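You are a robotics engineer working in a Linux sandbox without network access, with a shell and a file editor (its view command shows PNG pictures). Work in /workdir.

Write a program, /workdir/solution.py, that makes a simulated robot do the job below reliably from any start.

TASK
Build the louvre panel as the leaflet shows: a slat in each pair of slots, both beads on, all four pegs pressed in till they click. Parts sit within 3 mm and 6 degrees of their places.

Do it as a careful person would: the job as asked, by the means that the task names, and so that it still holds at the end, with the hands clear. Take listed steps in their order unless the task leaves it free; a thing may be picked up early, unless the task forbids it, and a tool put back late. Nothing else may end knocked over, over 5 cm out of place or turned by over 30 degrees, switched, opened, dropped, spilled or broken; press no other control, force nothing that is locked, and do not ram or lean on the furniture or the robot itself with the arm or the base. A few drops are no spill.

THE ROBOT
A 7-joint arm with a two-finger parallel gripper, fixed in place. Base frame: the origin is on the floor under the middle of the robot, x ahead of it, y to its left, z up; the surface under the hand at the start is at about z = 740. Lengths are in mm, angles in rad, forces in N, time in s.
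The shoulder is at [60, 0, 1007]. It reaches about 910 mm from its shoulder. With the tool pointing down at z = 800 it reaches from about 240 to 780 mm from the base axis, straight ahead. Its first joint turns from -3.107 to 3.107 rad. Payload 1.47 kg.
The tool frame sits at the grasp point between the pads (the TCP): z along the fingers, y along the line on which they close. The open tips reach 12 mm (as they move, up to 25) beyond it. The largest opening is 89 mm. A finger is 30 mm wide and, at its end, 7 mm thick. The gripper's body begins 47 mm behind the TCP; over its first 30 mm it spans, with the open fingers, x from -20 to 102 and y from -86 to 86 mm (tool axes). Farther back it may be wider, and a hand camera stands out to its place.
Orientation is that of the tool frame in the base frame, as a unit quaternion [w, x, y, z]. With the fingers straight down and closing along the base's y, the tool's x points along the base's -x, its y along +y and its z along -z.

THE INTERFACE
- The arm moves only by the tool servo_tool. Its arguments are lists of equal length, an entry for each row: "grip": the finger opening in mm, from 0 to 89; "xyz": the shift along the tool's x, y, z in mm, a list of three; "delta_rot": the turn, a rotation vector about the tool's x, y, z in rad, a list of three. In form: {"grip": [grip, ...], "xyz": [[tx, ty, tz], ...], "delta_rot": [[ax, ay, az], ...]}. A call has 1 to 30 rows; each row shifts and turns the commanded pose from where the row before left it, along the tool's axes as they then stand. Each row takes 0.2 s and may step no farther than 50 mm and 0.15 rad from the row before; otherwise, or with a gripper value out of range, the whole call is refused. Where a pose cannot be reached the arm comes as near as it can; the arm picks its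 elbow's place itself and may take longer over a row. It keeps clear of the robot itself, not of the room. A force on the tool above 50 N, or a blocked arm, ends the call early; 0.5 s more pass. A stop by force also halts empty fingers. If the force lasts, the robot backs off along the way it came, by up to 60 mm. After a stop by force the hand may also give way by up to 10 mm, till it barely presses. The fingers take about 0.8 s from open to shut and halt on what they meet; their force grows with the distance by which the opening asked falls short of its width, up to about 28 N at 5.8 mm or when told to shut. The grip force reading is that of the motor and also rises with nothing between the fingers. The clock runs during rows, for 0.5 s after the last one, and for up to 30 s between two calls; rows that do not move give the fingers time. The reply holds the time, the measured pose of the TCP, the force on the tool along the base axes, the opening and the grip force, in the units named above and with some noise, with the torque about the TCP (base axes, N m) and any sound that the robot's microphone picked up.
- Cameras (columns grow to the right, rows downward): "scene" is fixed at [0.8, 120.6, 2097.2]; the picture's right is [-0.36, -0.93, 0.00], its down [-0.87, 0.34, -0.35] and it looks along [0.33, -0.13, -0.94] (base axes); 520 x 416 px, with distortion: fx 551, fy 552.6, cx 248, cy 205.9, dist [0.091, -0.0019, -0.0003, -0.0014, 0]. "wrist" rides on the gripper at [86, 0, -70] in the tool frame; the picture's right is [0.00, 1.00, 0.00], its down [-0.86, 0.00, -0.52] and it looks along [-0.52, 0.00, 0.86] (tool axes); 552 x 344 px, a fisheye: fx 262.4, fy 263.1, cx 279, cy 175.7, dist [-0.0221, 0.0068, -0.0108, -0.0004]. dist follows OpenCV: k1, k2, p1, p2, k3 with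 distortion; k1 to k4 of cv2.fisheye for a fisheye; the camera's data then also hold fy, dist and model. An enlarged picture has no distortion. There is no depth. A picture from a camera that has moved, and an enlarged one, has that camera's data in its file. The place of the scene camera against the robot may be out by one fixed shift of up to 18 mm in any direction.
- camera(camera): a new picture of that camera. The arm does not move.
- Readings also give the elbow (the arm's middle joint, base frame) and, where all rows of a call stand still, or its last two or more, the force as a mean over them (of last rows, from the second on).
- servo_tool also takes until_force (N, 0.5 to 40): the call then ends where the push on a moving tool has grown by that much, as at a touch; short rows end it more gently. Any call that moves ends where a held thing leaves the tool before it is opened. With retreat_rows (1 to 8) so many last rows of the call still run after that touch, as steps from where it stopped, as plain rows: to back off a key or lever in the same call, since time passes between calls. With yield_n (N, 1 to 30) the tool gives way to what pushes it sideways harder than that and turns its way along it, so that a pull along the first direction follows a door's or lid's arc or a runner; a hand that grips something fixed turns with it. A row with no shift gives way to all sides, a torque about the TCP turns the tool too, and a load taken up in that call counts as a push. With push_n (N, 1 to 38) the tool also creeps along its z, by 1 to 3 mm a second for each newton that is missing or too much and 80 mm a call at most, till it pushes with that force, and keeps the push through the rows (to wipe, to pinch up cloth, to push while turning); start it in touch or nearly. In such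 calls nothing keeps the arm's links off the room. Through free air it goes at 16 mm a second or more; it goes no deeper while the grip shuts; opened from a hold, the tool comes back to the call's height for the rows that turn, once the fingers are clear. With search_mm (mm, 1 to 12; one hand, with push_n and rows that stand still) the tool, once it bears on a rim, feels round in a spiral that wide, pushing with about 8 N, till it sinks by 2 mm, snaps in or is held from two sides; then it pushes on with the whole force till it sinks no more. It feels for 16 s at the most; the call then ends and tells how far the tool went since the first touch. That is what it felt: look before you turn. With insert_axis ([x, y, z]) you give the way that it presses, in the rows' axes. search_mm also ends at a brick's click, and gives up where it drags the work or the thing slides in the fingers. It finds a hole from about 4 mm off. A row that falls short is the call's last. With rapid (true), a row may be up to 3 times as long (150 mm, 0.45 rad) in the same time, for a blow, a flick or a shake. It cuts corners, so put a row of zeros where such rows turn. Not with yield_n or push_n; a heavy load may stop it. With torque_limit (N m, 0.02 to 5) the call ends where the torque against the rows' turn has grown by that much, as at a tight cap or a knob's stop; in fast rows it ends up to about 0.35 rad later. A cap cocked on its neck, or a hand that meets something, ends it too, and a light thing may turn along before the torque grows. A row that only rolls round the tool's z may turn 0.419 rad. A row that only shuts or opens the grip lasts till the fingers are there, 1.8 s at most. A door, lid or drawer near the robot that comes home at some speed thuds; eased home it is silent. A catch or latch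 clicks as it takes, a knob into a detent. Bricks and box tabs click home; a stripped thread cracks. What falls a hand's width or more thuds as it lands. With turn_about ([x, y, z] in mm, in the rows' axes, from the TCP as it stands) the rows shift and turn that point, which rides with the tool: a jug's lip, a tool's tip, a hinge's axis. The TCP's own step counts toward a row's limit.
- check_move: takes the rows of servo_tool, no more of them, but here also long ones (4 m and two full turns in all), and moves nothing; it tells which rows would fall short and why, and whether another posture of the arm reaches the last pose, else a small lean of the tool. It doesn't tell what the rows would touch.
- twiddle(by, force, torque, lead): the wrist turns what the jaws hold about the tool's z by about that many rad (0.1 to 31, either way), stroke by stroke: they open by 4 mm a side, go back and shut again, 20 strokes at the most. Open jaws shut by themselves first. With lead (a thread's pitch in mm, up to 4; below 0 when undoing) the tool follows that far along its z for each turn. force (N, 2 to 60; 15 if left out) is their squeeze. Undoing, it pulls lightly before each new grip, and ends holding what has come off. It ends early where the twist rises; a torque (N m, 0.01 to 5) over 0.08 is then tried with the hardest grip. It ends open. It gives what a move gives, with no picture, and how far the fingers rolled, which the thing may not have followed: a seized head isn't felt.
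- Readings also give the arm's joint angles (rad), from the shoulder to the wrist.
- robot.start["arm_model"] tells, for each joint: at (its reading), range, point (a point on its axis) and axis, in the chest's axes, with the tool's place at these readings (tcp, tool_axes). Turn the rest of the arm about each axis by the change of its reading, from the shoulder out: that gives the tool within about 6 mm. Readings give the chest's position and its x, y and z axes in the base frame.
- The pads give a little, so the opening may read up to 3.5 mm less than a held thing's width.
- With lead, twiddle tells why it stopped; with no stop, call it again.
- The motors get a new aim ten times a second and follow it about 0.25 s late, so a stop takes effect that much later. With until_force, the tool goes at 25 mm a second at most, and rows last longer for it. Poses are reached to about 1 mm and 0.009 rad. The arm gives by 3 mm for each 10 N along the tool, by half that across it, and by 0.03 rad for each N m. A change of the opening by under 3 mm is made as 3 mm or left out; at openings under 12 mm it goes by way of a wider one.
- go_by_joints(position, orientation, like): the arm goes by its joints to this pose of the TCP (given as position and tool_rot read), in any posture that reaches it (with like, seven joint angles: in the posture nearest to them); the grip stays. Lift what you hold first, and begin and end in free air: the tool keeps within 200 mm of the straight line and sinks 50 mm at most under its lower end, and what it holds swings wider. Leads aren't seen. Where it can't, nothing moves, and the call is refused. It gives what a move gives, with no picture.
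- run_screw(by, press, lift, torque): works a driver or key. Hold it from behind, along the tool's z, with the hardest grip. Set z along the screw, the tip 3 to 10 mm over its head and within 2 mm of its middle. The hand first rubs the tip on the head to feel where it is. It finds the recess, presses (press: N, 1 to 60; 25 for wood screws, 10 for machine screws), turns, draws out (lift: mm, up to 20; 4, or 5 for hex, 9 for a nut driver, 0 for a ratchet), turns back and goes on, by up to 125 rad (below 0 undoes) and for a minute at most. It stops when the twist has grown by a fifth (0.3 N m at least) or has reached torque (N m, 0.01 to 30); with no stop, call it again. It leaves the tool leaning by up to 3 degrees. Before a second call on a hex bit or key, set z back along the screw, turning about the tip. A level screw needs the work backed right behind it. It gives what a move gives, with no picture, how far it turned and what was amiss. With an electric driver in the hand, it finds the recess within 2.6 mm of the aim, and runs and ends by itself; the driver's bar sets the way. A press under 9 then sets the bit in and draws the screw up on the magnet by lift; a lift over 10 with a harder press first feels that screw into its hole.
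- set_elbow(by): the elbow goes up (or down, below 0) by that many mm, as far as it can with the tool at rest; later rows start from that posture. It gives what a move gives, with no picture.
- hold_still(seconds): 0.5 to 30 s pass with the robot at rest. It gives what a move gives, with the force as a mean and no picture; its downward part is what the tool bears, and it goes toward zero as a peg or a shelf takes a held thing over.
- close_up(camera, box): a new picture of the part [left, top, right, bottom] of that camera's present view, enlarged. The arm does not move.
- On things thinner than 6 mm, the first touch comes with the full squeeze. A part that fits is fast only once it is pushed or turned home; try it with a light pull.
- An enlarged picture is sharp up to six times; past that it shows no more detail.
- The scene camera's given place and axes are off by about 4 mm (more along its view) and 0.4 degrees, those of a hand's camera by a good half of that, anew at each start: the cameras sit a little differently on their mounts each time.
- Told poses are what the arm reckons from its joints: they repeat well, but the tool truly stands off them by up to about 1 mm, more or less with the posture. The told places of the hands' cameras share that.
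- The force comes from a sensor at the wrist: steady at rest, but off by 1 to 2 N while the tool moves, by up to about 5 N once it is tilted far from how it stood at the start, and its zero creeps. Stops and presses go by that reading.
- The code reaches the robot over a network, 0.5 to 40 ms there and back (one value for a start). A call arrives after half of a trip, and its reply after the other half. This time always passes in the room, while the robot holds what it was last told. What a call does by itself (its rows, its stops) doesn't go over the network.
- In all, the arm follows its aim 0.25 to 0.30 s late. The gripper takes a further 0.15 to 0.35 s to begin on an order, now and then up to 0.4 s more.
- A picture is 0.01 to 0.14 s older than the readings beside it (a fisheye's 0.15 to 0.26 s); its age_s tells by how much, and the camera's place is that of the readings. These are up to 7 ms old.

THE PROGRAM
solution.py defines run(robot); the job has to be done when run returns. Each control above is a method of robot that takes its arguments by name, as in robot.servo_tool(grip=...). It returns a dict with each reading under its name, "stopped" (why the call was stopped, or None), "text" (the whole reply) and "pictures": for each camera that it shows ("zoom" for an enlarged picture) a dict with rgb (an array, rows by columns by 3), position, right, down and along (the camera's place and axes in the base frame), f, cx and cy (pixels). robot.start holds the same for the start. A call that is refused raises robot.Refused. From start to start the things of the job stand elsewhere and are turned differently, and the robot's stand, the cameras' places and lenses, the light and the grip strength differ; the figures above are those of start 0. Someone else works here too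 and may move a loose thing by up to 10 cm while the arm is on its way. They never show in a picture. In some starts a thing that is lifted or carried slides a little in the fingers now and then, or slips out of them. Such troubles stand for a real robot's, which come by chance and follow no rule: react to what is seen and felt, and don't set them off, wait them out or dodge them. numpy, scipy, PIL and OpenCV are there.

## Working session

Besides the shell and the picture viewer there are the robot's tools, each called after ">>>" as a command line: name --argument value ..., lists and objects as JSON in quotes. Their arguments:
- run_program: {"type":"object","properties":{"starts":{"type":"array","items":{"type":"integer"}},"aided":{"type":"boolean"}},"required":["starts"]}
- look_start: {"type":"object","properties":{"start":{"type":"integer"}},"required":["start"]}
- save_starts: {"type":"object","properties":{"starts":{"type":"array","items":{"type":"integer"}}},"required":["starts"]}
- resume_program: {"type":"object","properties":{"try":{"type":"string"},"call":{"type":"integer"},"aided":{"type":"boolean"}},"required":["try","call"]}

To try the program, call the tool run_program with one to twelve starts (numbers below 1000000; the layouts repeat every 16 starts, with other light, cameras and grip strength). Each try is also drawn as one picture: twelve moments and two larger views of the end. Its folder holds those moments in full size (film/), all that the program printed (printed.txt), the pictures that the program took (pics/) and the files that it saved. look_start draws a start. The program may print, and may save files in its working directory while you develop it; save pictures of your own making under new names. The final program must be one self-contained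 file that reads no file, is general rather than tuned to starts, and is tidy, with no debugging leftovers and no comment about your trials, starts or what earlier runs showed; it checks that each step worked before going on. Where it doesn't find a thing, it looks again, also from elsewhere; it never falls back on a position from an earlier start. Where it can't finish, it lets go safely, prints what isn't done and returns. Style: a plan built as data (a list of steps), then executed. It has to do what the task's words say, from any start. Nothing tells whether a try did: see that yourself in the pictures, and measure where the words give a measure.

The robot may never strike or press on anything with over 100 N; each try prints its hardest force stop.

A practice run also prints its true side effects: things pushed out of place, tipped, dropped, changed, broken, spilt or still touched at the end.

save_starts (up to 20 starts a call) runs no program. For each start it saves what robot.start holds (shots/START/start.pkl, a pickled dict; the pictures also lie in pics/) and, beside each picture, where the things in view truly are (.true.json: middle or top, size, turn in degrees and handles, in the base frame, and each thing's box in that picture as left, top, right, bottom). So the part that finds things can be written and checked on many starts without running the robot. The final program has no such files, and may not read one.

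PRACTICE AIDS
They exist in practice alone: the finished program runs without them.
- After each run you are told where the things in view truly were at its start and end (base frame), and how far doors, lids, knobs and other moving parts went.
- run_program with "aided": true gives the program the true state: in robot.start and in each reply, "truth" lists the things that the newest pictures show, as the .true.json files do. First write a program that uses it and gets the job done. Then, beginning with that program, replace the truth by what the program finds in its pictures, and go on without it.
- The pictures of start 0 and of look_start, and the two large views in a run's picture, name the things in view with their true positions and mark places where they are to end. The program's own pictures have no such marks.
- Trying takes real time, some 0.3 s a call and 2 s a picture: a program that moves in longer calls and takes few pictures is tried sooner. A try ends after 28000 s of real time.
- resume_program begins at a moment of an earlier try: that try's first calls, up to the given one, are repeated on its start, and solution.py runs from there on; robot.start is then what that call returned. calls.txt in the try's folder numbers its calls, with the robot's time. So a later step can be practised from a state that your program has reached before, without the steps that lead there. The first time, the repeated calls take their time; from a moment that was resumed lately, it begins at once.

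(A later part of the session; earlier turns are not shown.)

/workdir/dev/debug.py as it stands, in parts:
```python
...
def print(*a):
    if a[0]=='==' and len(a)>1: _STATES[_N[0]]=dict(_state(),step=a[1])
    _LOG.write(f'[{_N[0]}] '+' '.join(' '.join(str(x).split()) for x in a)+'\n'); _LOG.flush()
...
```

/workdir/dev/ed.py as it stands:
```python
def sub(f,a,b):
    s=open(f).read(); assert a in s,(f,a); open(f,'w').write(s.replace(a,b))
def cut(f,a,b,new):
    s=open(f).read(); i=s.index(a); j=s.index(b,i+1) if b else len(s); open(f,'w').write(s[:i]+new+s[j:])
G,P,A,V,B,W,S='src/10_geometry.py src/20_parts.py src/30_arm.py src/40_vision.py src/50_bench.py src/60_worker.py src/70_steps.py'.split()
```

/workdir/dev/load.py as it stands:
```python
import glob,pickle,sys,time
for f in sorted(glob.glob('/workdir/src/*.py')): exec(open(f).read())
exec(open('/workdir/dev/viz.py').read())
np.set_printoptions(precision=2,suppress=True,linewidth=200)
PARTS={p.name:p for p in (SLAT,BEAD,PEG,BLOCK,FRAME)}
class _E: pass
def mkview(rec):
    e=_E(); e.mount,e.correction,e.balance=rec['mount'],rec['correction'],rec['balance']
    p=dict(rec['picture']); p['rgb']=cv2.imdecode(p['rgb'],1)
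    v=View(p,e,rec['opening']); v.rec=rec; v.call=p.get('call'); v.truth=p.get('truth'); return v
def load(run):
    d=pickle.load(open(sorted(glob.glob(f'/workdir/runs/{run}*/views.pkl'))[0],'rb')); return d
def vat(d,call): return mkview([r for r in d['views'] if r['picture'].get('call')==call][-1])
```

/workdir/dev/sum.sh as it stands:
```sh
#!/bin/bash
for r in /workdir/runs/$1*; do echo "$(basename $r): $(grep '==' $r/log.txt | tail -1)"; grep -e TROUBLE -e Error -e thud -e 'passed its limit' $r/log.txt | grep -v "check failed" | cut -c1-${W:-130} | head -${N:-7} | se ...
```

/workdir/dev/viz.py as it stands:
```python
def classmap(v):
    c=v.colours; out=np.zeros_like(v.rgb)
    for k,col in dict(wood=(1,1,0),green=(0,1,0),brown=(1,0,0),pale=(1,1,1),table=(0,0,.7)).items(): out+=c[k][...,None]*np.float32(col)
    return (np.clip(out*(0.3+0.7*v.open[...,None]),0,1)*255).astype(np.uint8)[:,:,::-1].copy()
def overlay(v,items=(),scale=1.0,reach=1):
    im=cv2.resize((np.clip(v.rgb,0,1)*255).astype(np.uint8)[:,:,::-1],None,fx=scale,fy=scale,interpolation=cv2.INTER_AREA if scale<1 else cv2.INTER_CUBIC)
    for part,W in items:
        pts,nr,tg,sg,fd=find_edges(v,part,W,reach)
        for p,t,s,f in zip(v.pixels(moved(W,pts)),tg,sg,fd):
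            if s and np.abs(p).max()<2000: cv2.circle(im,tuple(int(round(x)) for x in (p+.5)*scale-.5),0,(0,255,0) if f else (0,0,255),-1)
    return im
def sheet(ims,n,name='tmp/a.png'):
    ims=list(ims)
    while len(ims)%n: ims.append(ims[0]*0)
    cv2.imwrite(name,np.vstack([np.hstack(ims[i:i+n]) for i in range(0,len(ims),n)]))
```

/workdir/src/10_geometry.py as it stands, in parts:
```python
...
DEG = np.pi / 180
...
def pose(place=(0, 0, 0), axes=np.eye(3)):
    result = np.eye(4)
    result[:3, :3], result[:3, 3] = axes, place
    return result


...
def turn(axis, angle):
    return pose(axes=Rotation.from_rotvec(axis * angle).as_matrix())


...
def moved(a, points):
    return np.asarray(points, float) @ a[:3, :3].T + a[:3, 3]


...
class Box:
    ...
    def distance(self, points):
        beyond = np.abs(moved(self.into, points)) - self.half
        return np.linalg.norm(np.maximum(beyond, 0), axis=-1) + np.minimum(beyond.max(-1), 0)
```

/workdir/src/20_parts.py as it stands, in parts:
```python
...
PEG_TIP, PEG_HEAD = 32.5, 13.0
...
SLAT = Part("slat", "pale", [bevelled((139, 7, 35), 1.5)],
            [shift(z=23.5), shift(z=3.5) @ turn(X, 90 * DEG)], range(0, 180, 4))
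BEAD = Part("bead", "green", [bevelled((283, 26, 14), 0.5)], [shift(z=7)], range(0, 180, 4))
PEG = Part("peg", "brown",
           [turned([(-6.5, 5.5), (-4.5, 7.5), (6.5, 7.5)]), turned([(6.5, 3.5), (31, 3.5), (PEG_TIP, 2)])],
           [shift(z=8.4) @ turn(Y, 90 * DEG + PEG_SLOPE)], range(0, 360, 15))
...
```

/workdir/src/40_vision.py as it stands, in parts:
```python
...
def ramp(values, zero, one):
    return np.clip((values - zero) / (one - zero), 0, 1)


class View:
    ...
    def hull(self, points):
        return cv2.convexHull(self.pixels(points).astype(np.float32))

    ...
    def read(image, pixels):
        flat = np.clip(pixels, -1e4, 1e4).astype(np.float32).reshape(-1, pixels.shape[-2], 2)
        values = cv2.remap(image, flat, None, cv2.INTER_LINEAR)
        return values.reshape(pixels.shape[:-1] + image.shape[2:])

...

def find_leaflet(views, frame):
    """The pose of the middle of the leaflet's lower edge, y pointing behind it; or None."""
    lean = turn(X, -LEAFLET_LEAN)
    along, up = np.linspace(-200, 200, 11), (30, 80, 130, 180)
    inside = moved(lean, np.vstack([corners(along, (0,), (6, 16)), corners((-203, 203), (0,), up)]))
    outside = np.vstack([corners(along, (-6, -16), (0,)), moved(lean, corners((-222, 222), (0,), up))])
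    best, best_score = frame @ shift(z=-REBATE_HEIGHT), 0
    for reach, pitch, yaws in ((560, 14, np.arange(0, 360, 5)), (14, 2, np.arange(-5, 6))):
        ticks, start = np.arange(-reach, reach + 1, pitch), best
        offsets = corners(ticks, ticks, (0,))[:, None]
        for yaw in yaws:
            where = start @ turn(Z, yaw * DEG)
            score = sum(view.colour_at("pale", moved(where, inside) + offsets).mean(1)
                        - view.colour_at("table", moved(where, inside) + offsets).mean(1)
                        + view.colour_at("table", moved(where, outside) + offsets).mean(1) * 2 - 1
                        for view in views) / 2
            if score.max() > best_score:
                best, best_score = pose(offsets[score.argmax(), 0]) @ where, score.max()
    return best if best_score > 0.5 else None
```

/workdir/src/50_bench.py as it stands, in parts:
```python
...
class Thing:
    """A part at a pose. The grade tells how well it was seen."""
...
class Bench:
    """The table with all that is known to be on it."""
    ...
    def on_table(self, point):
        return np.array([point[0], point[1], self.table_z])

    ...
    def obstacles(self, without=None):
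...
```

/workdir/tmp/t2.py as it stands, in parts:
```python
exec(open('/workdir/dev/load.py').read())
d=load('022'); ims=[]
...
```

>>> run_program --starts '[16,19,22,26]' --aided true

```text
start 16: the program ran to its end; ended at 436 s after 309 calls; force stops 0; side effects: none; picture: runs/024_start16/film.png
truly, at the start (base frame, mm): louvre slat middle [516.0, 378.0, 763.0], turned -95.0 degrees; louvre slat middle [513.0, 346.0, 763.0], turned -95.0 degrees; louvre slat middle [510.0, 314.0, 763.0], turned -95.0 degrees; louvre slat middle [508.0, 282.0, 763.0], turned -95.0 degrees; louvre slat middle [505.0, 251.0, 763.0], turned -95.0 degrees; louvre slat middle [503.0, 219.0, 763.0], turned -95.0 degrees; louvre slat middle [500.0, 187.0, 763.0], turned -95.0 degrees; louvre bead middle [451.0, -290.0, 747.0], turned 175.0 degrees; louvre bead middle [530.0, -359.0, 747.0], turned 169.0 degrees; bead peg middle [347.0, -382.0, 746.0], turned -169.0 degrees; bead peg middle [324.0, -448.0, 746.0], turned 101.0 degrees; bead peg middle [332.0, -172.0, 746.0], turned 150.0 degrees; bead peg middle [633.0, -222.0, 746.0], turned 92.0 degrees; louvre frame middle [480.0, -51.0, 759.0], turned -95.0 degrees
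truly, at the end (base frame, mm): louvre slat middle [488.0, 21.0, 759.0], turned -95.0 degrees; louvre slat middle [490.0, 57.0, 759.0], turned -95.0 degrees; louvre slat middle [484.0, -15.0, 759.0], turned -95.0 degrees; louvre slat middle [500.0, 88.0, 782.0], turned 85.0 degrees; louvre slat middle [490.0, 158.0, 754.0], turned 2.0 degrees; louvre slat middle [501.0, 5.0, 778.0], turned -96.0 degrees; louvre slat middle [500.0, 188.0, 764.0], turned -95.0 degrees; louvre bead middle [439.0, -351.0, 750.0], turned -174.0 degrees; louvre bead middle [544.0, -264.0, 747.0], turned 177.0 degrees; bead peg middle [345.0, -389.0, 746.0], turned -151.0 degrees; bead peg middle [324.0, -448.0, 746.0], turned 101.0 degrees; bead peg middle [332.0, -172.0, 746.0], turned 150.0 degrees; bead peg middle [603.0, -234.0, 760.0], turned -168.0 degrees; louvre frame middle [481.0, -51.0, 759.0], turned -95.0 degrees; leaflet middle [811.0, 56.0, 873.0], turned -91.0 degrees

start 19: the program ran to its end; ended at 440 s after 296 calls; force stops 0; side effects: none; picture: runs/024_start19/film.png
truly, at the start (base frame, mm): louvre slat middle [512.0, 406.0, 763.0], turned -95.0 degrees; louvre slat middle [510.0, 374.0, 763.0], turned -95.0 degrees; louvre slat middle [507.0, 342.0, 763.0], turned -95.0 degrees; louvre slat middle [504.0, 310.0, 763.0], turned -95.0 degrees; louvre slat middle [501.0, 278.0, 763.0], turned -95.0 degrees; louvre slat middle [499.0, 246.0, 763.0], turned -95.0 degrees; louvre slat middle [496.0, 215.0, 763.0], turned -95.0 degrees; louvre bead middle [557.0, -532.0, 747.0], turned 8.0 degrees; louvre bead middle [403.0, -340.0, 747.0], turned -4.0 degrees; bead peg middle [271.0, -276.0, 746.0], turned -179.0 degrees; bead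 peg middle [334.0, -221.0, 746.0], turned -93.0 degrees; bead peg middle [404.0, -285.0, 746.0], turned -59.0 degrees; bead peg middle [296.0, -456.0, 746.0], turned -158.0 degrees; louvre frame middle [476.0, -24.0, 759.0], turned -95.0 degrees
truly, at the end (base frame, mm):

start 22: the program ran to its end; ended at 515 s after 366 calls; force stops 0; side effects: none; picture: runs/024_start22/film.png
truly, at the start (base frame, mm): louvre slat middle [460.0, 403.0, 763.0], turned -90.0 degrees; louvre slat middle [460.0, 371.0, 763.0], turned -90.0 degrees; louvre slat middle [459.0, 339.0, 763.0], turned -90.0 degrees; louvre slat middle [459.0, 307.0, 763.0], turned -90.0 degrees; louvre slat middle [459.0, 275.0, 763.0], turned -90.0 degrees; louvre slat middle [459.0, 243.0, 763.0], turned -90.0 degrees; louvre slat middle [459.0, 211.0, 763.0], turned -90.0 degrees; louvre bead middle [491.0, -261.0, 747.0], turned -177.0 degrees; louvre bead middle [594.0, -448.0, 747.0], turned 69.0 degrees; bead peg middle [320.0, -423.0, 746.0], turned -18.0 degrees; bead peg middle [630.0, -192.0, 746.0], turned 116.0 degrees; bead peg middle [319.0, -492.0, 746.0], turned -169.0 degrees; bead peg middle [475.0, -506.0, 746.0], turned 108.0 degrees; louvre frame middle [459.0, -28.0, 759.0], turned -90.0 degrees; leaflet middle [799.0, -1.0, 873.0], turned -84.0 degrees
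truly, at the end (base frame, mm): louvre slat middle [460.0, 81.0, 759.0], turned -90.0 degrees; louvre slat middle [468.0, 235.0, 768.0], turned -90.0 degrees; louvre slat middle [460.0, 45.0, 759.0], turned -90.0 degrees; louvre slat middle [460.0, 9.0, 759.0], turned -90.0 degrees; louvre slat middle [466.0, 221.0, 773.0], turned -90.0 degrees; louvre slat middle [476.0, 46.0, 773.0], turned -90.0 degrees; louvre slat middle [460.0, 209.0, 764.0], turned -90.0 degrees; louvre bead middle [466.0, -307.0, 747.0], turned 177.0 degrees; louvre bead middle [572.0, -116.0, 782.0], turned -3.0 degrees; bead peg middle [320.0, -423.0, 746.0], turned -18.0 degrees; bead peg middle [661.0, -144.0, 746.0], turned -120.0 degrees; bead peg middle [319.0, -492.0, 746.0], turned -169.0 degrees; bead peg middle [387.0, -342.0, 746.0], turned -150.0 degrees; louvre frame middle [459.0, -27.0, 759.0], turned -90.0 degrees; leaflet middle [799.0, -1.0, 873.0], turned -84.0 degrees

start 26: the program ran to its end; ended at 387 s after 273 calls; force stops 0; side effects: none; picture: runs/024_start26/film.png
truly, at the start (base frame, mm): louvre slat middle [533.0, 530.0, 763.0], turned -88.0 degrees; louvre slat middle [534.0, 498.0, 763.0], turned -88.0 degrees; louvre slat middle [535.0, 466.0, 763.0], turned -88.0 degrees; louvre slat middle [537.0, 434.0, 763.0], turned -88.0 degrees; louvre slat middle [538.0, 402.0, 763.0], turned -88.0 degrees; louvre slat middle [539.0, 370.0, 763.0], turned -88.0 degrees; louvre slat middle [541.0, 338.0, 763.0], turned -88.0 degrees; louvre bead middle [400.0, 28.0, 747.0], turned -99.0 degrees; louvre bead middle [489.0, -194.0, 747.0], turned 161.0 degrees; bead peg middle [645.0, -340.0, 746.0], turned -103.0 degrees; bead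 peg middle [661.0, -267.0, 746.0], turned -175.0 degrees; bead peg middle [512.0, -393.0, 746.0], turned -102.0 degrees; bead peg middle [708.0, -19.0, 746.0], turned -21.0 degrees; louvre frame middle [550.0, 99.0, 759.0], turned -88.0 degrees
truly, at the end (base frame, mm): louvre slat middle [533.0, 530.0, 763.0], turned -88.0 degrees; louvre slat middle [540.0, 401.0, 761.0], turned 97.0 degrees; louvre slat middle [557.0, 233.0, 781.0], turned 92.0 degrees; louvre slat middle [564.0, 108.0, 764.0], turned 2.0 degrees; louvre slat middle [560.0, 215.0, 773.0], turned -76.0 degrees; louvre slat middle [547.0, 208.0, 759.0], turned -88.0 degrees; louvre slat middle [541.0, 338.0, 763.0], turned -88.0 degrees; louvre bead middle [395.0, 38.0, 747.0], turned -82.0 degrees; louvre bead middle [497.0, -157.0, 747.0], turned 167.0 degrees; bead peg middle [645.0, -340.0, 746.0], turned -103.0 degrees; bead peg middle [732.0, -318.0, 746.0], turned 11.0 degrees; bead peg middle [512.0, -393.0, 746.0], turned -102.0 degrees; bead peg middle [681.0, 29.0, 746.0], turned -112.0 degrees; louvre frame middle [551.0, 100.0, 759.0], turned -88.0 degrees; leaflet middle [850.0, 128.0, 873.0], turned -87.0 degrees
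```

```bash
cd /workdir && dev/sum.sh 024; cat > tmp/t.py <<'EOF'
exec(open('/workdir/dev/load.py').read())
ims=[];cases=[]
for run in sorted(glob.glob('runs/024*')):
    d=load(run[5:])
    for c,s in d['states'].items():
        if s['step']!='drop': continue
        recs=[vat(d,k).rec for k in s['calls']]; cases.append((run[5:],s,recs))
        if s['part']=='slat':
            im=overlay(mkview(recs[min(1,len(recs)-1)]),scale=.56); cv2.putText(im,f"{len(cases)-1} {run[14:]} {c} n{len(recs)}",(3,14),0,.5,(0,255,255)); ims.append(im)
pickle.dump(cases,open('tmp/drops.pkl','wb')); print([(i,c[1]['part'],len(c[2])) for i,c in enumerate(cases) if c[1]['part']!='slat'])
sheet(ims,4)
EOF
python3 tmp/t.py
```

```text
024_start16: [309] == all done
    [179] TROUBLE the slat is no longer where it was
    [300] TROUBLE the peg is no longer where it was
024_start19: [296] == all done
024_start22: [366] == all done
    [255] TROUBLE the slat is no longer where it was
024_start26: [273] == all done
[(3, 'bead', 3), (4, 'bead', 3), (5, 'peg', 3), (10, 'bead', 3), (11, 'bead', 3), (12, 'peg', 3), (13, 'peg', 3), (17, 'bead', 3), (18, 'bead', 3), (19, 'peg', 3), (20, 'peg', 3), (25, 'bead', 3), (26, 'bead', 3), (27, 'peg', 3), (28, 'peg', 3)]
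```

View /workdir/tmp/a.png

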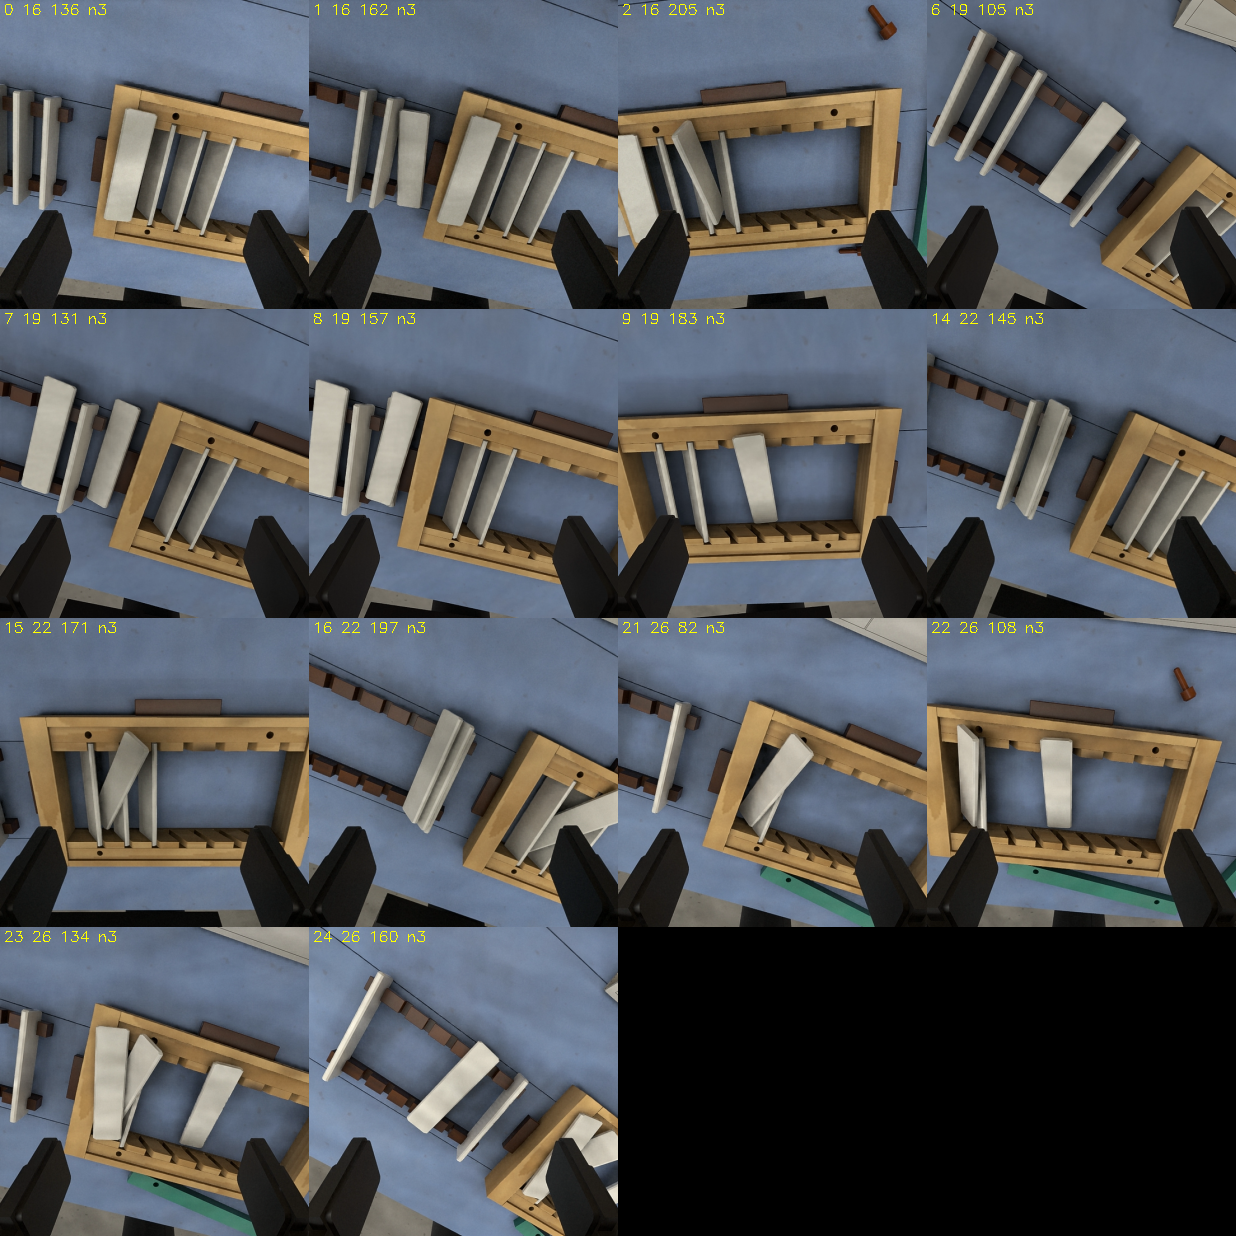

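```bash
cd /workdir && python3 - <<'EOF'
exec(open('dev/ed.py').read())
sub(V,'def find_leaflet(','''def face_rim(part):
    """Points around the upper face of a part that lies flat along x, and the outward normals there."""
    if part is PEG:
        half = [(-6.5, 2, -X), (-3, 7.5, Y), (3, 7.5, Y), (14, 3.5, Y), (21, 3.5, Y), (28, 3.5, Y), (PEG_TIP, 0, X)]
        top = 0
    else:
        x, y, top = np.sort(part.vertices.max(0))[::-1]
        half = [(share * x, y, Y) for share in np.linspace(-0.85, 0.85, 6)] + [(x, y / 2, X), (-x, y / 2, -X)]
    return np.array([[(x, y * side, top), normal * (1, side, 1)] for x, y, normal in half for side in (1, -1)],
                    np.float32).transpose(1, 0, 2)


def find_stray(views, part, middle, obstacles, reach=170):
    """The pose of a part that may lie any way and on other things near a point of the table, and a score.

    Random poses are bred toward one in free space whose face looks even and has an edge all round in every view.
    """
    rim, outward = face_rim(part)
    grid = np.mgrid[-reach - 80:reach + 80:2, -reach - 80:reach + 80:2, -2:70:2].transpose(1, 2, 3, 0) + middle
    taken = np.zeros(grid.shape[:3], bool)
    for box in obstacles:
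        near = box.distance(np.minimum(grid[:, :, -1], (np.inf, np.inf, box.top))) < 40
        taken[near] |= box.distance(grid[near]) < 0
    colours = [view.colours[part.colour] * view.open for view in views]
    shades = [colour * cv2.GaussianBlur(view.colours["brightness"] + 0.2, (0, 0), 0.8)
              for view, colour in zip(views, colours)]

    def scores(tries, margin):
        axes = Rotation.from_euler("xyz", tries[:, 3:]).as_matrix().astype(np.float32)
        probes = np.vstack([rim * [1, 1, 0] + outward * margin * k for k in (1, -1, -3 if rim[0, 2] else -1)])
        points = tries[:, None, :3] + probes @ axes.transpose(0, 2, 1)
        cells = np.clip(np.round((points[:, -len(rim):] - grid[0, 0, 0]) / 2), 0, np.array(taken.shape) - 1)
        total = -2.0 * len(views) * taken[tuple(cells.astype(int).T)].mean(0)
        for view, shade in zip(views, shades):
            facing = np.sign(((view.camera[:3, 3] - tries[:, :3]) * axes[:, :, 2]).sum(1, keepdims=True))
            pixels = view.pixels(points + (facing * rim[0, 2] * axes[:, :, 2])[:, None])
            outer, inner, deep = np.split(view.read(shade, pixels), 3, axis=1)
            edge = ramp(abs(inner - outer) - 0.7 * abs(inner - deep), 0.005, 0.08)
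            total += (ramp(np.minimum(inner, deep), 0.1, 0.2) * (0.25 + 0.75 * edge)).mean(1)
        return total / len(views)

    random, scale = np.random.default_rng(0), min(1.0, part.radius / 65)
    seeds = grid[~taken][::7]
    seeds = seeds[np.mean([view.read(colour, view.pixels(seeds[:len(seeds) // 100 * 100].reshape(-1, 100, 3))).ravel()
                           for view, colour in zip(views, colours)], 0).__gt__(0.6).nonzero()[0]]
    seeds = seeds[np.linalg.norm(seeds - middle, axis=1) < reach]
    if not len(seeds):
        return None, 0.0
    tries = np.column_stack([random.choice(seeds, 100000), random.uniform(-1, 1, (100000, 3)) * (1.6, 0.35, np.pi)])
    tries = tries[np.concatenate([scores(batch, 4.5 * scale) for batch in np.split(tries, 10)]).argsort()[-600:]]
    for margin in np.geomspace(4.5, 1.5, 24) * scale:
        spread = margin * np.r_[0.6, 0.6, 0.8, 0.05, 1 / part.radius, 0.8 / part.radius]
        brood = tries[:, None] + spread * random.normal(size=(len(tries), 30, 6)) * np.linspace(0, 1.3, 30)[:, None]
        marks = scores(brood.reshape(-1, 6), margin).reshape(brood.shape[:2])
        best = marks.max(1).argsort()[len(tries) // 8:]
        tries = brood[best, marks[best].argmax(1)]
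    where = pose(tries[-1, :3], Rotation.from_euler("xyz", tries[-1, 3:]).as_matrix())
    return where @ part.flat, marks.max()


def find_leaflet(''')
EOF
cat > tmp/t.py <<'EOF'
exec(open('/workdir/dev/load.py').read())
SLAT.flat=turn(X,90*DEG); BEAD.flat=np.eye(4); PEG.flat=turn(Y,90*DEG)
def mkbench(s):
    b=Bench(); b.table_z,b.frame,b.leaflet=s['table_z'],s['frame'],s['leaflet']
    def t(x): r=Thing(globals()[x[0]],x[1],x[2]); r.sure=x[3]; return r
    b.loose=[t(x) for x in s['loose']]; b.fixed=[t(x) for x in s['fixed']]; b.built={k:t(x) for k,x in s['built'].items()}; return b
cases=pickle.load(open('tmp/drops.pkl','rb')); ims=[]
for i,(run,s,recs) in enumerate(cases):
    if s['part'] not in sys.argv[1]: continue
    b=mkbench(s); vs=[mkview(r) for r in recs]; part=PARTS[s['part']]; t0=time.time()
    w,sc=find_stray(vs,part,b.on_table(s['point']),b.obstacles())
    if w is None: print(i,'none'); continue
    mid=moved(w,Z*13*(part is PEG)); tr=[x for v in vs for x in v.truth if x['name'].endswith(part.name)]
    x=min(tr,key=lambda x:np.linalg.norm(mid-x['centre'])) if tr else dict(centre=mid,tilt=None)
    print(i,part.name,'score %.2f'%sc,'err',w[:3,:3].T@(x['centre']-mid),'tilt %.0f'%(np.arccos(abs(w[2,2]))/DEG),x['tilt'],'%.1fs'%(time.time()-t0))
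    for v in vs[:2]:
        im=(np.clip(v.rgb,0,1)*255).astype(np.uint8)[:,:,::-1].copy()
        for so in part.solids: cv2.polylines(im,[(v.hull(moved(w,so))*16).astype(np.int32)],True,(0,0,255),1,cv2.LINE_AA,4)
        p=v.pixels(mid); S=int(part.radius*3.2+30); im=cv2.resize(cv2.getRectSubPix(im,(S,S),tuple(map(float,p))),(200,200),interpolation=cv2.INTER_AREA); cv2.putText(im,str(i),(3,14),0,.5,(0,255,255)); ims.append(im)
sheet(ims,6)
EOF
cp tmp/t.py dev/strays.py; python3 dev/strays.py slat
```

```text
0 slat score 1.00 err [-0.68  1.29 -0.27] tilt 78 102 2.8s
1 slat score 1.00 err [1.83 2.17 0.84] tilt 83 102 2.7s
2 slat score 0.89 err [ 0.98  2.06 -1.89] tilt 26 21 2.7s
6 slat score 1.00 err [ 0.83 -2.07  0.46] tilt 90 90 2.7s
7 slat score 1.00 err [-0.4   0.86  1.83] tilt 68 67 2.7s
8 slat score 1.00 err [ 0.39  1.52 -0.87] tilt 85 88 2.7s
9 slat score 1.00 err [ 0.71  1.66 -0.33] tilt 86 89 2.6s
14 slat score 0.90 err [-1.15  2.3  -5.38] tilt 53 40 2.7s
15 slat score 0.84 err [0.53 3.07 1.14] tilt 60 59 2.7s
16 slat score 0.80 err [-0.48  1.01 -5.09] tilt 57 39 2.7s
21 slat score 0.97 err [ 0.19  2.13 -0.57] tilt 55 56 2.6s
22 slat score 1.00 err [ 2.62  1.63 -0.28] tilt 88 89 2.6s
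23 slat score 1.00 err [1.36 1.59 1.34] tilt 87 99 2.7s
24 slat score 0.96 err [ 0.87 -1.66 -0.72] tilt 89 90 2.6s
```

View /workdir/tmp/a.png

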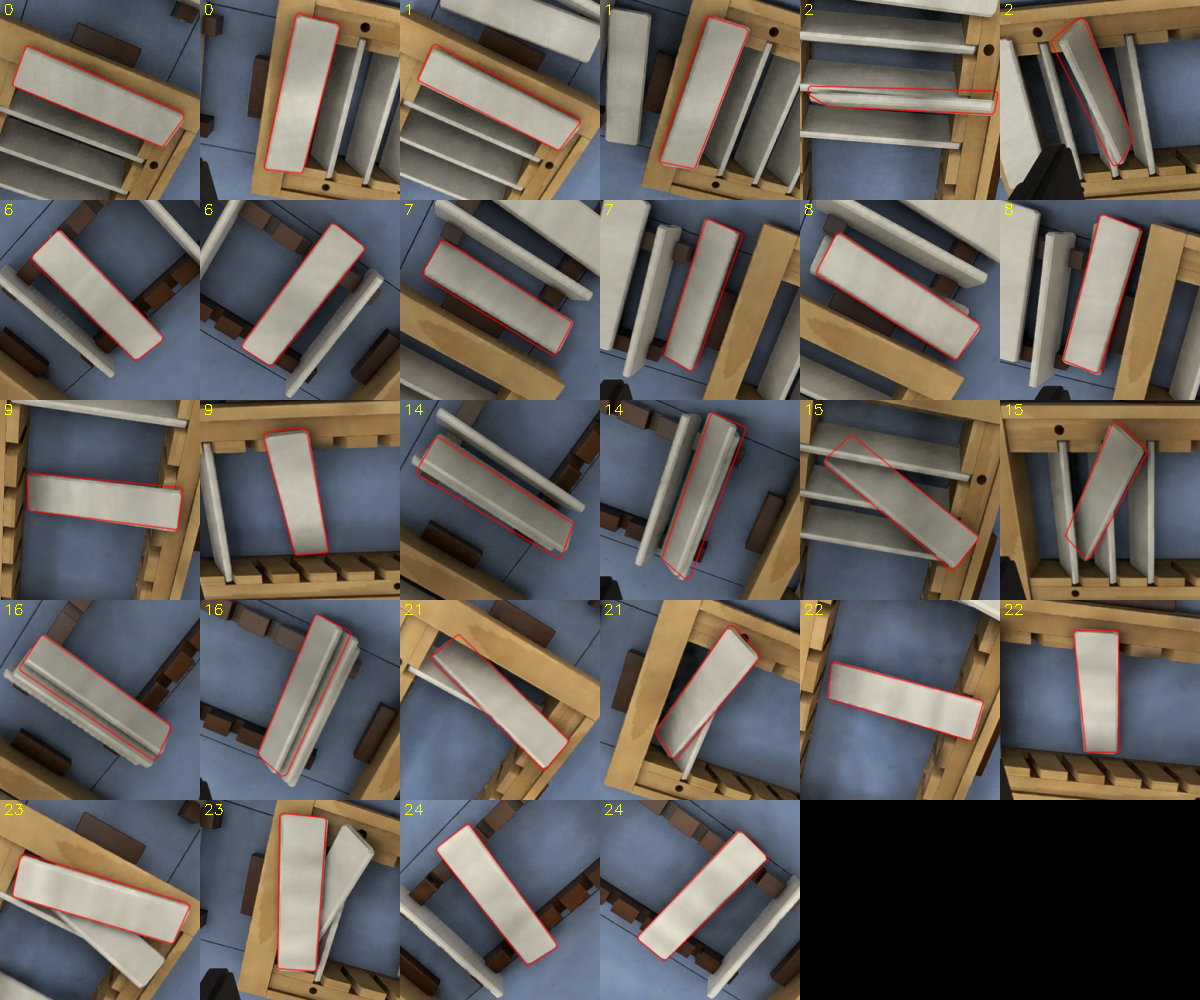

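```bash
cd /workdir && wc -l src/*.py && cat build.sh && cat src/10_geometry.py src/20_parts.py
```

```text
  107 src/10_geometry.py
   99 src/20_parts.py
  108 src/30_arm.py
  320 src/40_vision.py
  175 src/50_bench.py
  330 src/60_worker.py
  375 src/70_steps.py
 1514 total
#!/bin/bash
# ./build.sh [dev files...]  -> solution.py
cd /workdir; cat src/*.py "$@" > solution.py; python3 dev/lint.py
"""Builds the louvre panel: seven slats, two beads, four pegs.

Everything is found with the wrist camera, which is calibrated on the frame's
four holes. Poses are 4 x 4 matrices in the base frame, lengths are in mm.
"""
import collections
import functools
import itertools

import cv2
import numpy as np
from scipy.ndimage import gaussian_filter1d
from scipy.optimize import least_squares
from scipy.spatial import cKDTree
from scipy.spatial.transform import Rotation

X, Y, Z = np.eye(3)
DEG = np.pi / 180


class Trouble(Exception):
    """A step did not work out."""


# ---------------------------------------------------------------- geometry

def unit(v):
    return v / np.linalg.norm(v, axis=-1, keepdims=True)


def level(v):
    """The horizontal direction of a vector."""
    return unit(np.array([v[0], v[1], 0.0]))


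def heading(v):
    return np.arctan2(v[1], v[0])


def pose(place=(0, 0, 0), axes=np.eye(3)):
    result = np.eye(4)
    result[:3, :3], result[:3, 3] = axes, place
    return result


def pose_yz(place, y, z):
    return pose(place, np.column_stack([np.cross(y, z), y, z]))


def shift(x=0.0, y=0.0, z=0.0):
    return pose((x, y, z))


def turn(axis, angle):
    return pose(axes=Rotation.from_rotvec(axis * angle).as_matrix())


def nudge(step):
    """The pose of a shift (first three numbers) and a turn (last three)."""
    return pose(step[:3], Rotation.from_rotvec(step[3:]).as_matrix())


def inverse(a):
    return pose(-a[:3, :3].T @ a[:3, 3], a[:3, :3].T)


def step_between(a, b):
    """The step for which a @ nudge(step) is b."""
    change = inverse(a) @ b
    return np.r_[change[:3, 3], Rotation.from_matrix(change[:3, :3]).as_rotvec()]


def apart(a, b):
    """The distance and the angle between two poses."""
    step = step_between(a, b)
    return np.linalg.norm(step[:3]), np.linalg.norm(step[3:])


def moved(a, points):
    return np.asarray(points, float) @ a[:3, :3].T + a[:3, 3]


def corners(xs, ys, zs):
    return np.array(list(itertools.product(xs, ys, zs)), float)


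def box_skin(xs, ys, zs, pitch):
    """Points all over the surface of a box."""
    ticks = [np.linspace(a, b, int(np.ceil(abs(b - a) / pitch)) + 1) for a, b in (xs, ys, zs)]
    points = np.stack(np.meshgrid(*ticks), -1).reshape(-1, 3)
    return points[((points == points.min(0)) | (points == points.max(0))).any(1)]


class Box:
    """A solid box, given by its ranges in the axes of a pose."""

    def __init__(self, where, xs, ys, zs):
        ranges = np.array([xs, ys, zs], float)
        self.into = inverse(where @ pose(ranges.mean(1)))
        self.half = np.ptp(ranges, axis=1) / 2
        self.top = moved(where, corners(*ranges))[:, 2].max()

    def distance(self, points):
        beyond = np.abs(moved(self.into, points)) - self.half
        return np.linalg.norm(np.maximum(beyond, 0), axis=-1) + np.minimum(beyond.max(-1), 0)


# ------------------------------------------------------------------- parts

TABLE_Z = 740.0      # first guess; measured together with the frame
TABLE_TINT = np.array([0.88, 1.0, 1.2])
WIDE_OPEN = 89.0
HOVER = 50.0         # height over a grasp for the last look

# The frame's axes: origin amid its holes on the rebate's floor, x along the
# beads toward the side that the slots lean to, z up.
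REBATE_HEIGHT, RIM = 35.0, 4.0
FRAME_HOLES = corners((-100, 100), (-78, 78), (0,))
SLOT_LEAN = 35 * DEG
SLOT_MOUTHS = 10.3 + 36.0 * np.arange(-3, 4)
SLAT_SEAT = 19.4     # from a slot's mouth down to the middle of its slat
BEAD_HEIGHT = 14.0
BEAD_HOLES = corners((-100, 100), (4.5,), (7,))
BEAD_PLACE = shift(y=73.5, z=7)
PEG_TIP, PEG_HEAD = 32.5, 13.0
PEG_SLOPE = 9 * DEG  # a lying peg rests on its head and its tip
LEAFLET_LEAN = 27 * DEG


def bevelled(size, bevel):
    half = np.array(size) / 2
    return np.vstack([corners(*[(-h, h) for h in half - bevel * (1 - axis)]) for axis in np.eye(3)])


def turned(profile):
    angles = np.arange(0, 360, 10) * DEG
    return np.array([(r * np.cos(a), r * np.sin(a), z) for z, r in profile for a in angles])


class Part:
    """A kind of thing: its colour, its convex solids and the ways it rests over the table."""

    def __init__(self, name, colour, solids, rests, yaws):
        self.name, self.colour, self.solids, self.rests = name, colour, solids, rests
        self.yaws = np.array(yaws) * DEG
        self.vertices = np.vstack(solids)
        self.ranges = [np.column_stack([solid.min(0), solid.max(0)]) for solid in solids]
        self.skin = np.vstack([box_skin(*ranges, 8) for ranges in self.ranges])
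        self.radius = np.linalg.norm(self.vertices, axis=1).max()

    def boxes(self, where):
        return [Box(where, *ranges) for ranges in self.ranges]


SLAT = Part("slat", "pale", [bevelled((139, 7, 35), 1.5)],
            [shift(z=23.5), shift(z=3.5) @ turn(X, 90 * DEG)], range(0, 180, 4))
BEAD = Part("bead", "green", [bevelled((283, 26, 14), 0.5)], [shift(z=7)], range(0, 180, 4))
PEG = Part("peg", "brown",
           [turned([(-6.5, 5.5), (-4.5, 7.5), (6.5, 7.5)]), turned([(6.5, 3.5), (31, 3.5), (PEG_TIP, 2)])],
           [shift(z=8.4) @ turn(Y, 90 * DEG + PEG_SLOPE)], range(0, 360, 15))
SHANK = Part("peg", "brown", [turned([(6.5, 3.5), (31, 3.5)])], [], [])  # less the chamfer, which mirrors the bead
BLOCK = Part("block", "wood", [bevelled((184, 40, 30), 0.5)], [shift(z=15)], range(0, 180, 5))
COMB = Part("rack", "brown",  # the piece of the rack around one slat
            [corners(xs, (-17, 17), (-23.5, -1)) for xs in ((-59, -38), (38, 59))], [], [])
CLEATS = Part("cleats", "brown",  # they hold the frame, with some play
              [corners(xs, ys, (-35, -21)) * (side, side, 1)
               for xs, ys in (((170, 190), (-32, 32)), ((-52, 52), (97, 117))) for side in (1, -1)], [], [])
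FRAME = Part("frame", "wood",
             [corners(xs, ys, (-REBATE_HEIGHT, RIM)) for xs, ys in (
                 ((-170, -142), (-97, 97)), ((142, 170), (-97, 97)),
                 ((-142, 142), (-97, -60)), ((-142, 142), (60, 97)))],
             [shift(z=REBATE_HEIGHT)], range(0, 180, 4))


def frame_boxes(frame):
    low = -REBATE_HEIGHT
    half = [((142, 170), (-97, 97), (low, RIM)), ((-142, 142), (87, 97), (low, RIM)), ((-142, 142), (60, 87), (low, 0))]
    return [Box(frame @ turn(Z, yaw), *ranges) for yaw in (0, np.pi) for ranges in half]


def tip_reach(opening):
    """How far the finger tips stand out beyond the TCP."""
    return np.interp(opening, (0, 20, 45, 65, 89), (24.6, 25.0, 23.4, 19.8, 12.0))


def hand_boxes(opening):
    """The ranges of the hand's pieces in the tool's axes: those of the fingers, those of the body."""
    tip, gap = tip_reach(opening), opening / 2
    finger = [((-15.5, 15.5), (gap, gap + 7), (tip - 40, tip)),
              ((-8, 8), (gap + 7, gap + 14), (tip - 40, tip - 9)),
              ((-15, 15), (gap + 2, gap + 19), (tip - 50, tip - 40)),
              ((-15, 15), (gap + 5, gap + 33), (tip - 57, tip - 50)),
              ((-12, 12), (gap + 5, min(gap + 52, 86)), (tip - 72, tip - 57))]
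    fingers = finger + [(xs, (-ys[1], -ys[0]), zs) for xs, ys, zs in finger]
    body = [((-28, 28), (-53, 53), (-80, -47)), ((-37, 37), (-53, 53), (-150, -80)),
            ((70, 108), (-13, 13), (-96, -60)), ((37, 80), (-6, 6), (-125, -85)),
            ((-56, -33), (-15, 15), (-122, -80)), ((-40, 40), (-40, 40), (-290, -150))]
    return fingers, body


@functools.lru_cache(maxsize=None)
def hand_skin(opening):
    fingers, body = hand_boxes(opening)
    return np.vstack([box_skin(*ranges, 6) for ranges in fingers] + [box_skin(*ranges, 18) for ranges in body])
```

```bash
cd /workdir && cat src/30_arm.py
```

```text
# --------------------------------------------------------------------- arm

class Kinematics:
    """The arm's joints, from the model that the robot tells."""

    def __init__(self, start):
        model = start["arm_model"]
        chest = pose(start["chest position"], np.transpose(start["chest axes"]))
        self.zero = np.array(model["at"])
        self.low, self.high = np.transpose(model["range"]) + [[0.12], [-0.12]]
        self.low[3] = 0.65  # short of the stretched elbow
        self.points = moved(chest, model["point"])
        self.axes = unit(np.array(model["axis"]) @ chest[:3, :3].T)
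        axes = Rotation.from_matrix(np.transpose(model["tool_axes"])).as_matrix()
        self.tool = chest @ pose(model["tcp"], axes)
        self.shoulder = self.points[0]

    def forward(self, joints):
        """The tool's pose, and a point and an axis for each joint."""
        turns = Rotation.from_rotvec(self.axes * (joints - self.zero)[:, None]).as_matrix()
        chain, points, axes = np.eye(4), [], []
        for point, axis, rotation in zip(self.points, self.axes, turns):
            points.append(moved(chain, point))
            axes.append(chain[:3, :3] @ axis)
            chain = chain @ pose(point - rotation @ point, rotation)
        return chain @ self.tool, np.array(points), np.array(axes)

    def solve(self, goal):
        """Joint angles that reach a pose with the elbow up and not far behind the robot, or None."""
        wrist = moved(goal, [0, 0, -247]) - self.shoulder
        if np.linalg.norm(wrist) > 720:
            return None
        joints = np.array([heading(wrist), 0, 0, 1.9, 0, 1.24, 0])
        rest = inverse(self.forward(joints)[0]) @ goal
        joints[6] = np.arctan2(rest[1, 0] - rest[0, 1], rest[0, 0] + rest[1, 1])
        ease = np.array([1, 1, 0.1, 1, 0.6, 1, 1])
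        for _ in range(50):
            tool, points, axes = self.forward(joints)
            error = (step_between(tool, goal).reshape(2, 3) @ tool[:3, :3].T / [[300], [1]]).ravel()
            if np.linalg.norm(error) < 1e-3:
                return joints if joints[1] > -0.68 else None
            slope = np.vstack([np.cross(axes, tool[:3, 3] - points).T / 300, axes.T])
            step = ease * (slope.T @ np.linalg.solve(slope * ease @ slope.T + 1e-3 * np.eye(6), error))
            joints = np.clip(joints + step * min(1, 0.3 / np.abs(step).max()), self.low, self.high)
        return None


class Arm:
    """Moves the tool and keeps track of the pose that was last commanded."""

    def __init__(self, robot):
        self.robot = robot
        self.kinematics = Kinematics(robot.start)
        self.opening, self.clicks = WIDE_OPEN, 0
        self.note(robot.start)
        self.aim = self.at

    def note(self, reply):
        w, x, y, z = reply["tool_rot"]
        self.at = pose(reply["position"], Rotation.from_quat([x, y, z, w]).as_matrix())
        self.joints = np.array(reply["joint angles"])
        self.force = np.array(reply["wrist_force"])
        self.width = reply["width"]
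        self.clicks += any(sound in str(reply.get("heard")) for sound in ("snap", "click"))
        return not reply["stopped"]

    def line(self, goal, step=20.0, touch=None):
        """Goes straight to a pose; False if it stopped short, as at a touch of that force."""
        distance, angle = apart(self.aim, goal)
        count = max(1, int(np.ceil(max(distance / step, angle / 0.1))))
        whole = step_between(self.aim, goal)
        way = [self.aim @ nudge(whole * i / count) for i in range(count + 1)]
        rows = [step_between(a, b) for a, b in zip(way, way[1:])]
        options = {"until_force": touch} if touch else {}
        for first in range(0, count, 30):
            batch = rows[first:first + 30]
            went = self.note(self.robot.servo_tool(
                grip=[self.opening] * len(batch), xyz=[row[:3].tolist() for row in batch],
                delta_rot=[row[3:].tolist() for row in batch], **options))
            if not went:
                weighted = whole * np.repeat([1, 100 ** 2], 3)
                share = step_between(way[0], self.at) @ weighted / max(whole @ weighted, 1e-9)
                self.aim = way[0] @ nudge(whole * share)
                if apart(self.aim, self.at)[0] > 3:
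                    self.aim = self.at
                return False
        self.aim = goal
        return True

    def swing(self, goal, joints):
        """Goes to a pose by the joints, which also sets the commanded pose anew."""
        x, y, z, w = Rotation.from_matrix(goal[:3, :3]).as_quat().tolist()
        try:
            went = self.note(self.robot.go_by_joints(
                position=goal[:3, 3].tolist(), orientation=[w, x, y, z], like=joints.tolist()))
        except self.robot.Refused:
            return False
        self.aim = goal if went else self.at
        return went

    def grip(self, opening):
        self.opening = float(opening)
        self.line(self.aim)

    def rest(self):
        self.note(self.robot.hold_still(seconds=0.5))
```

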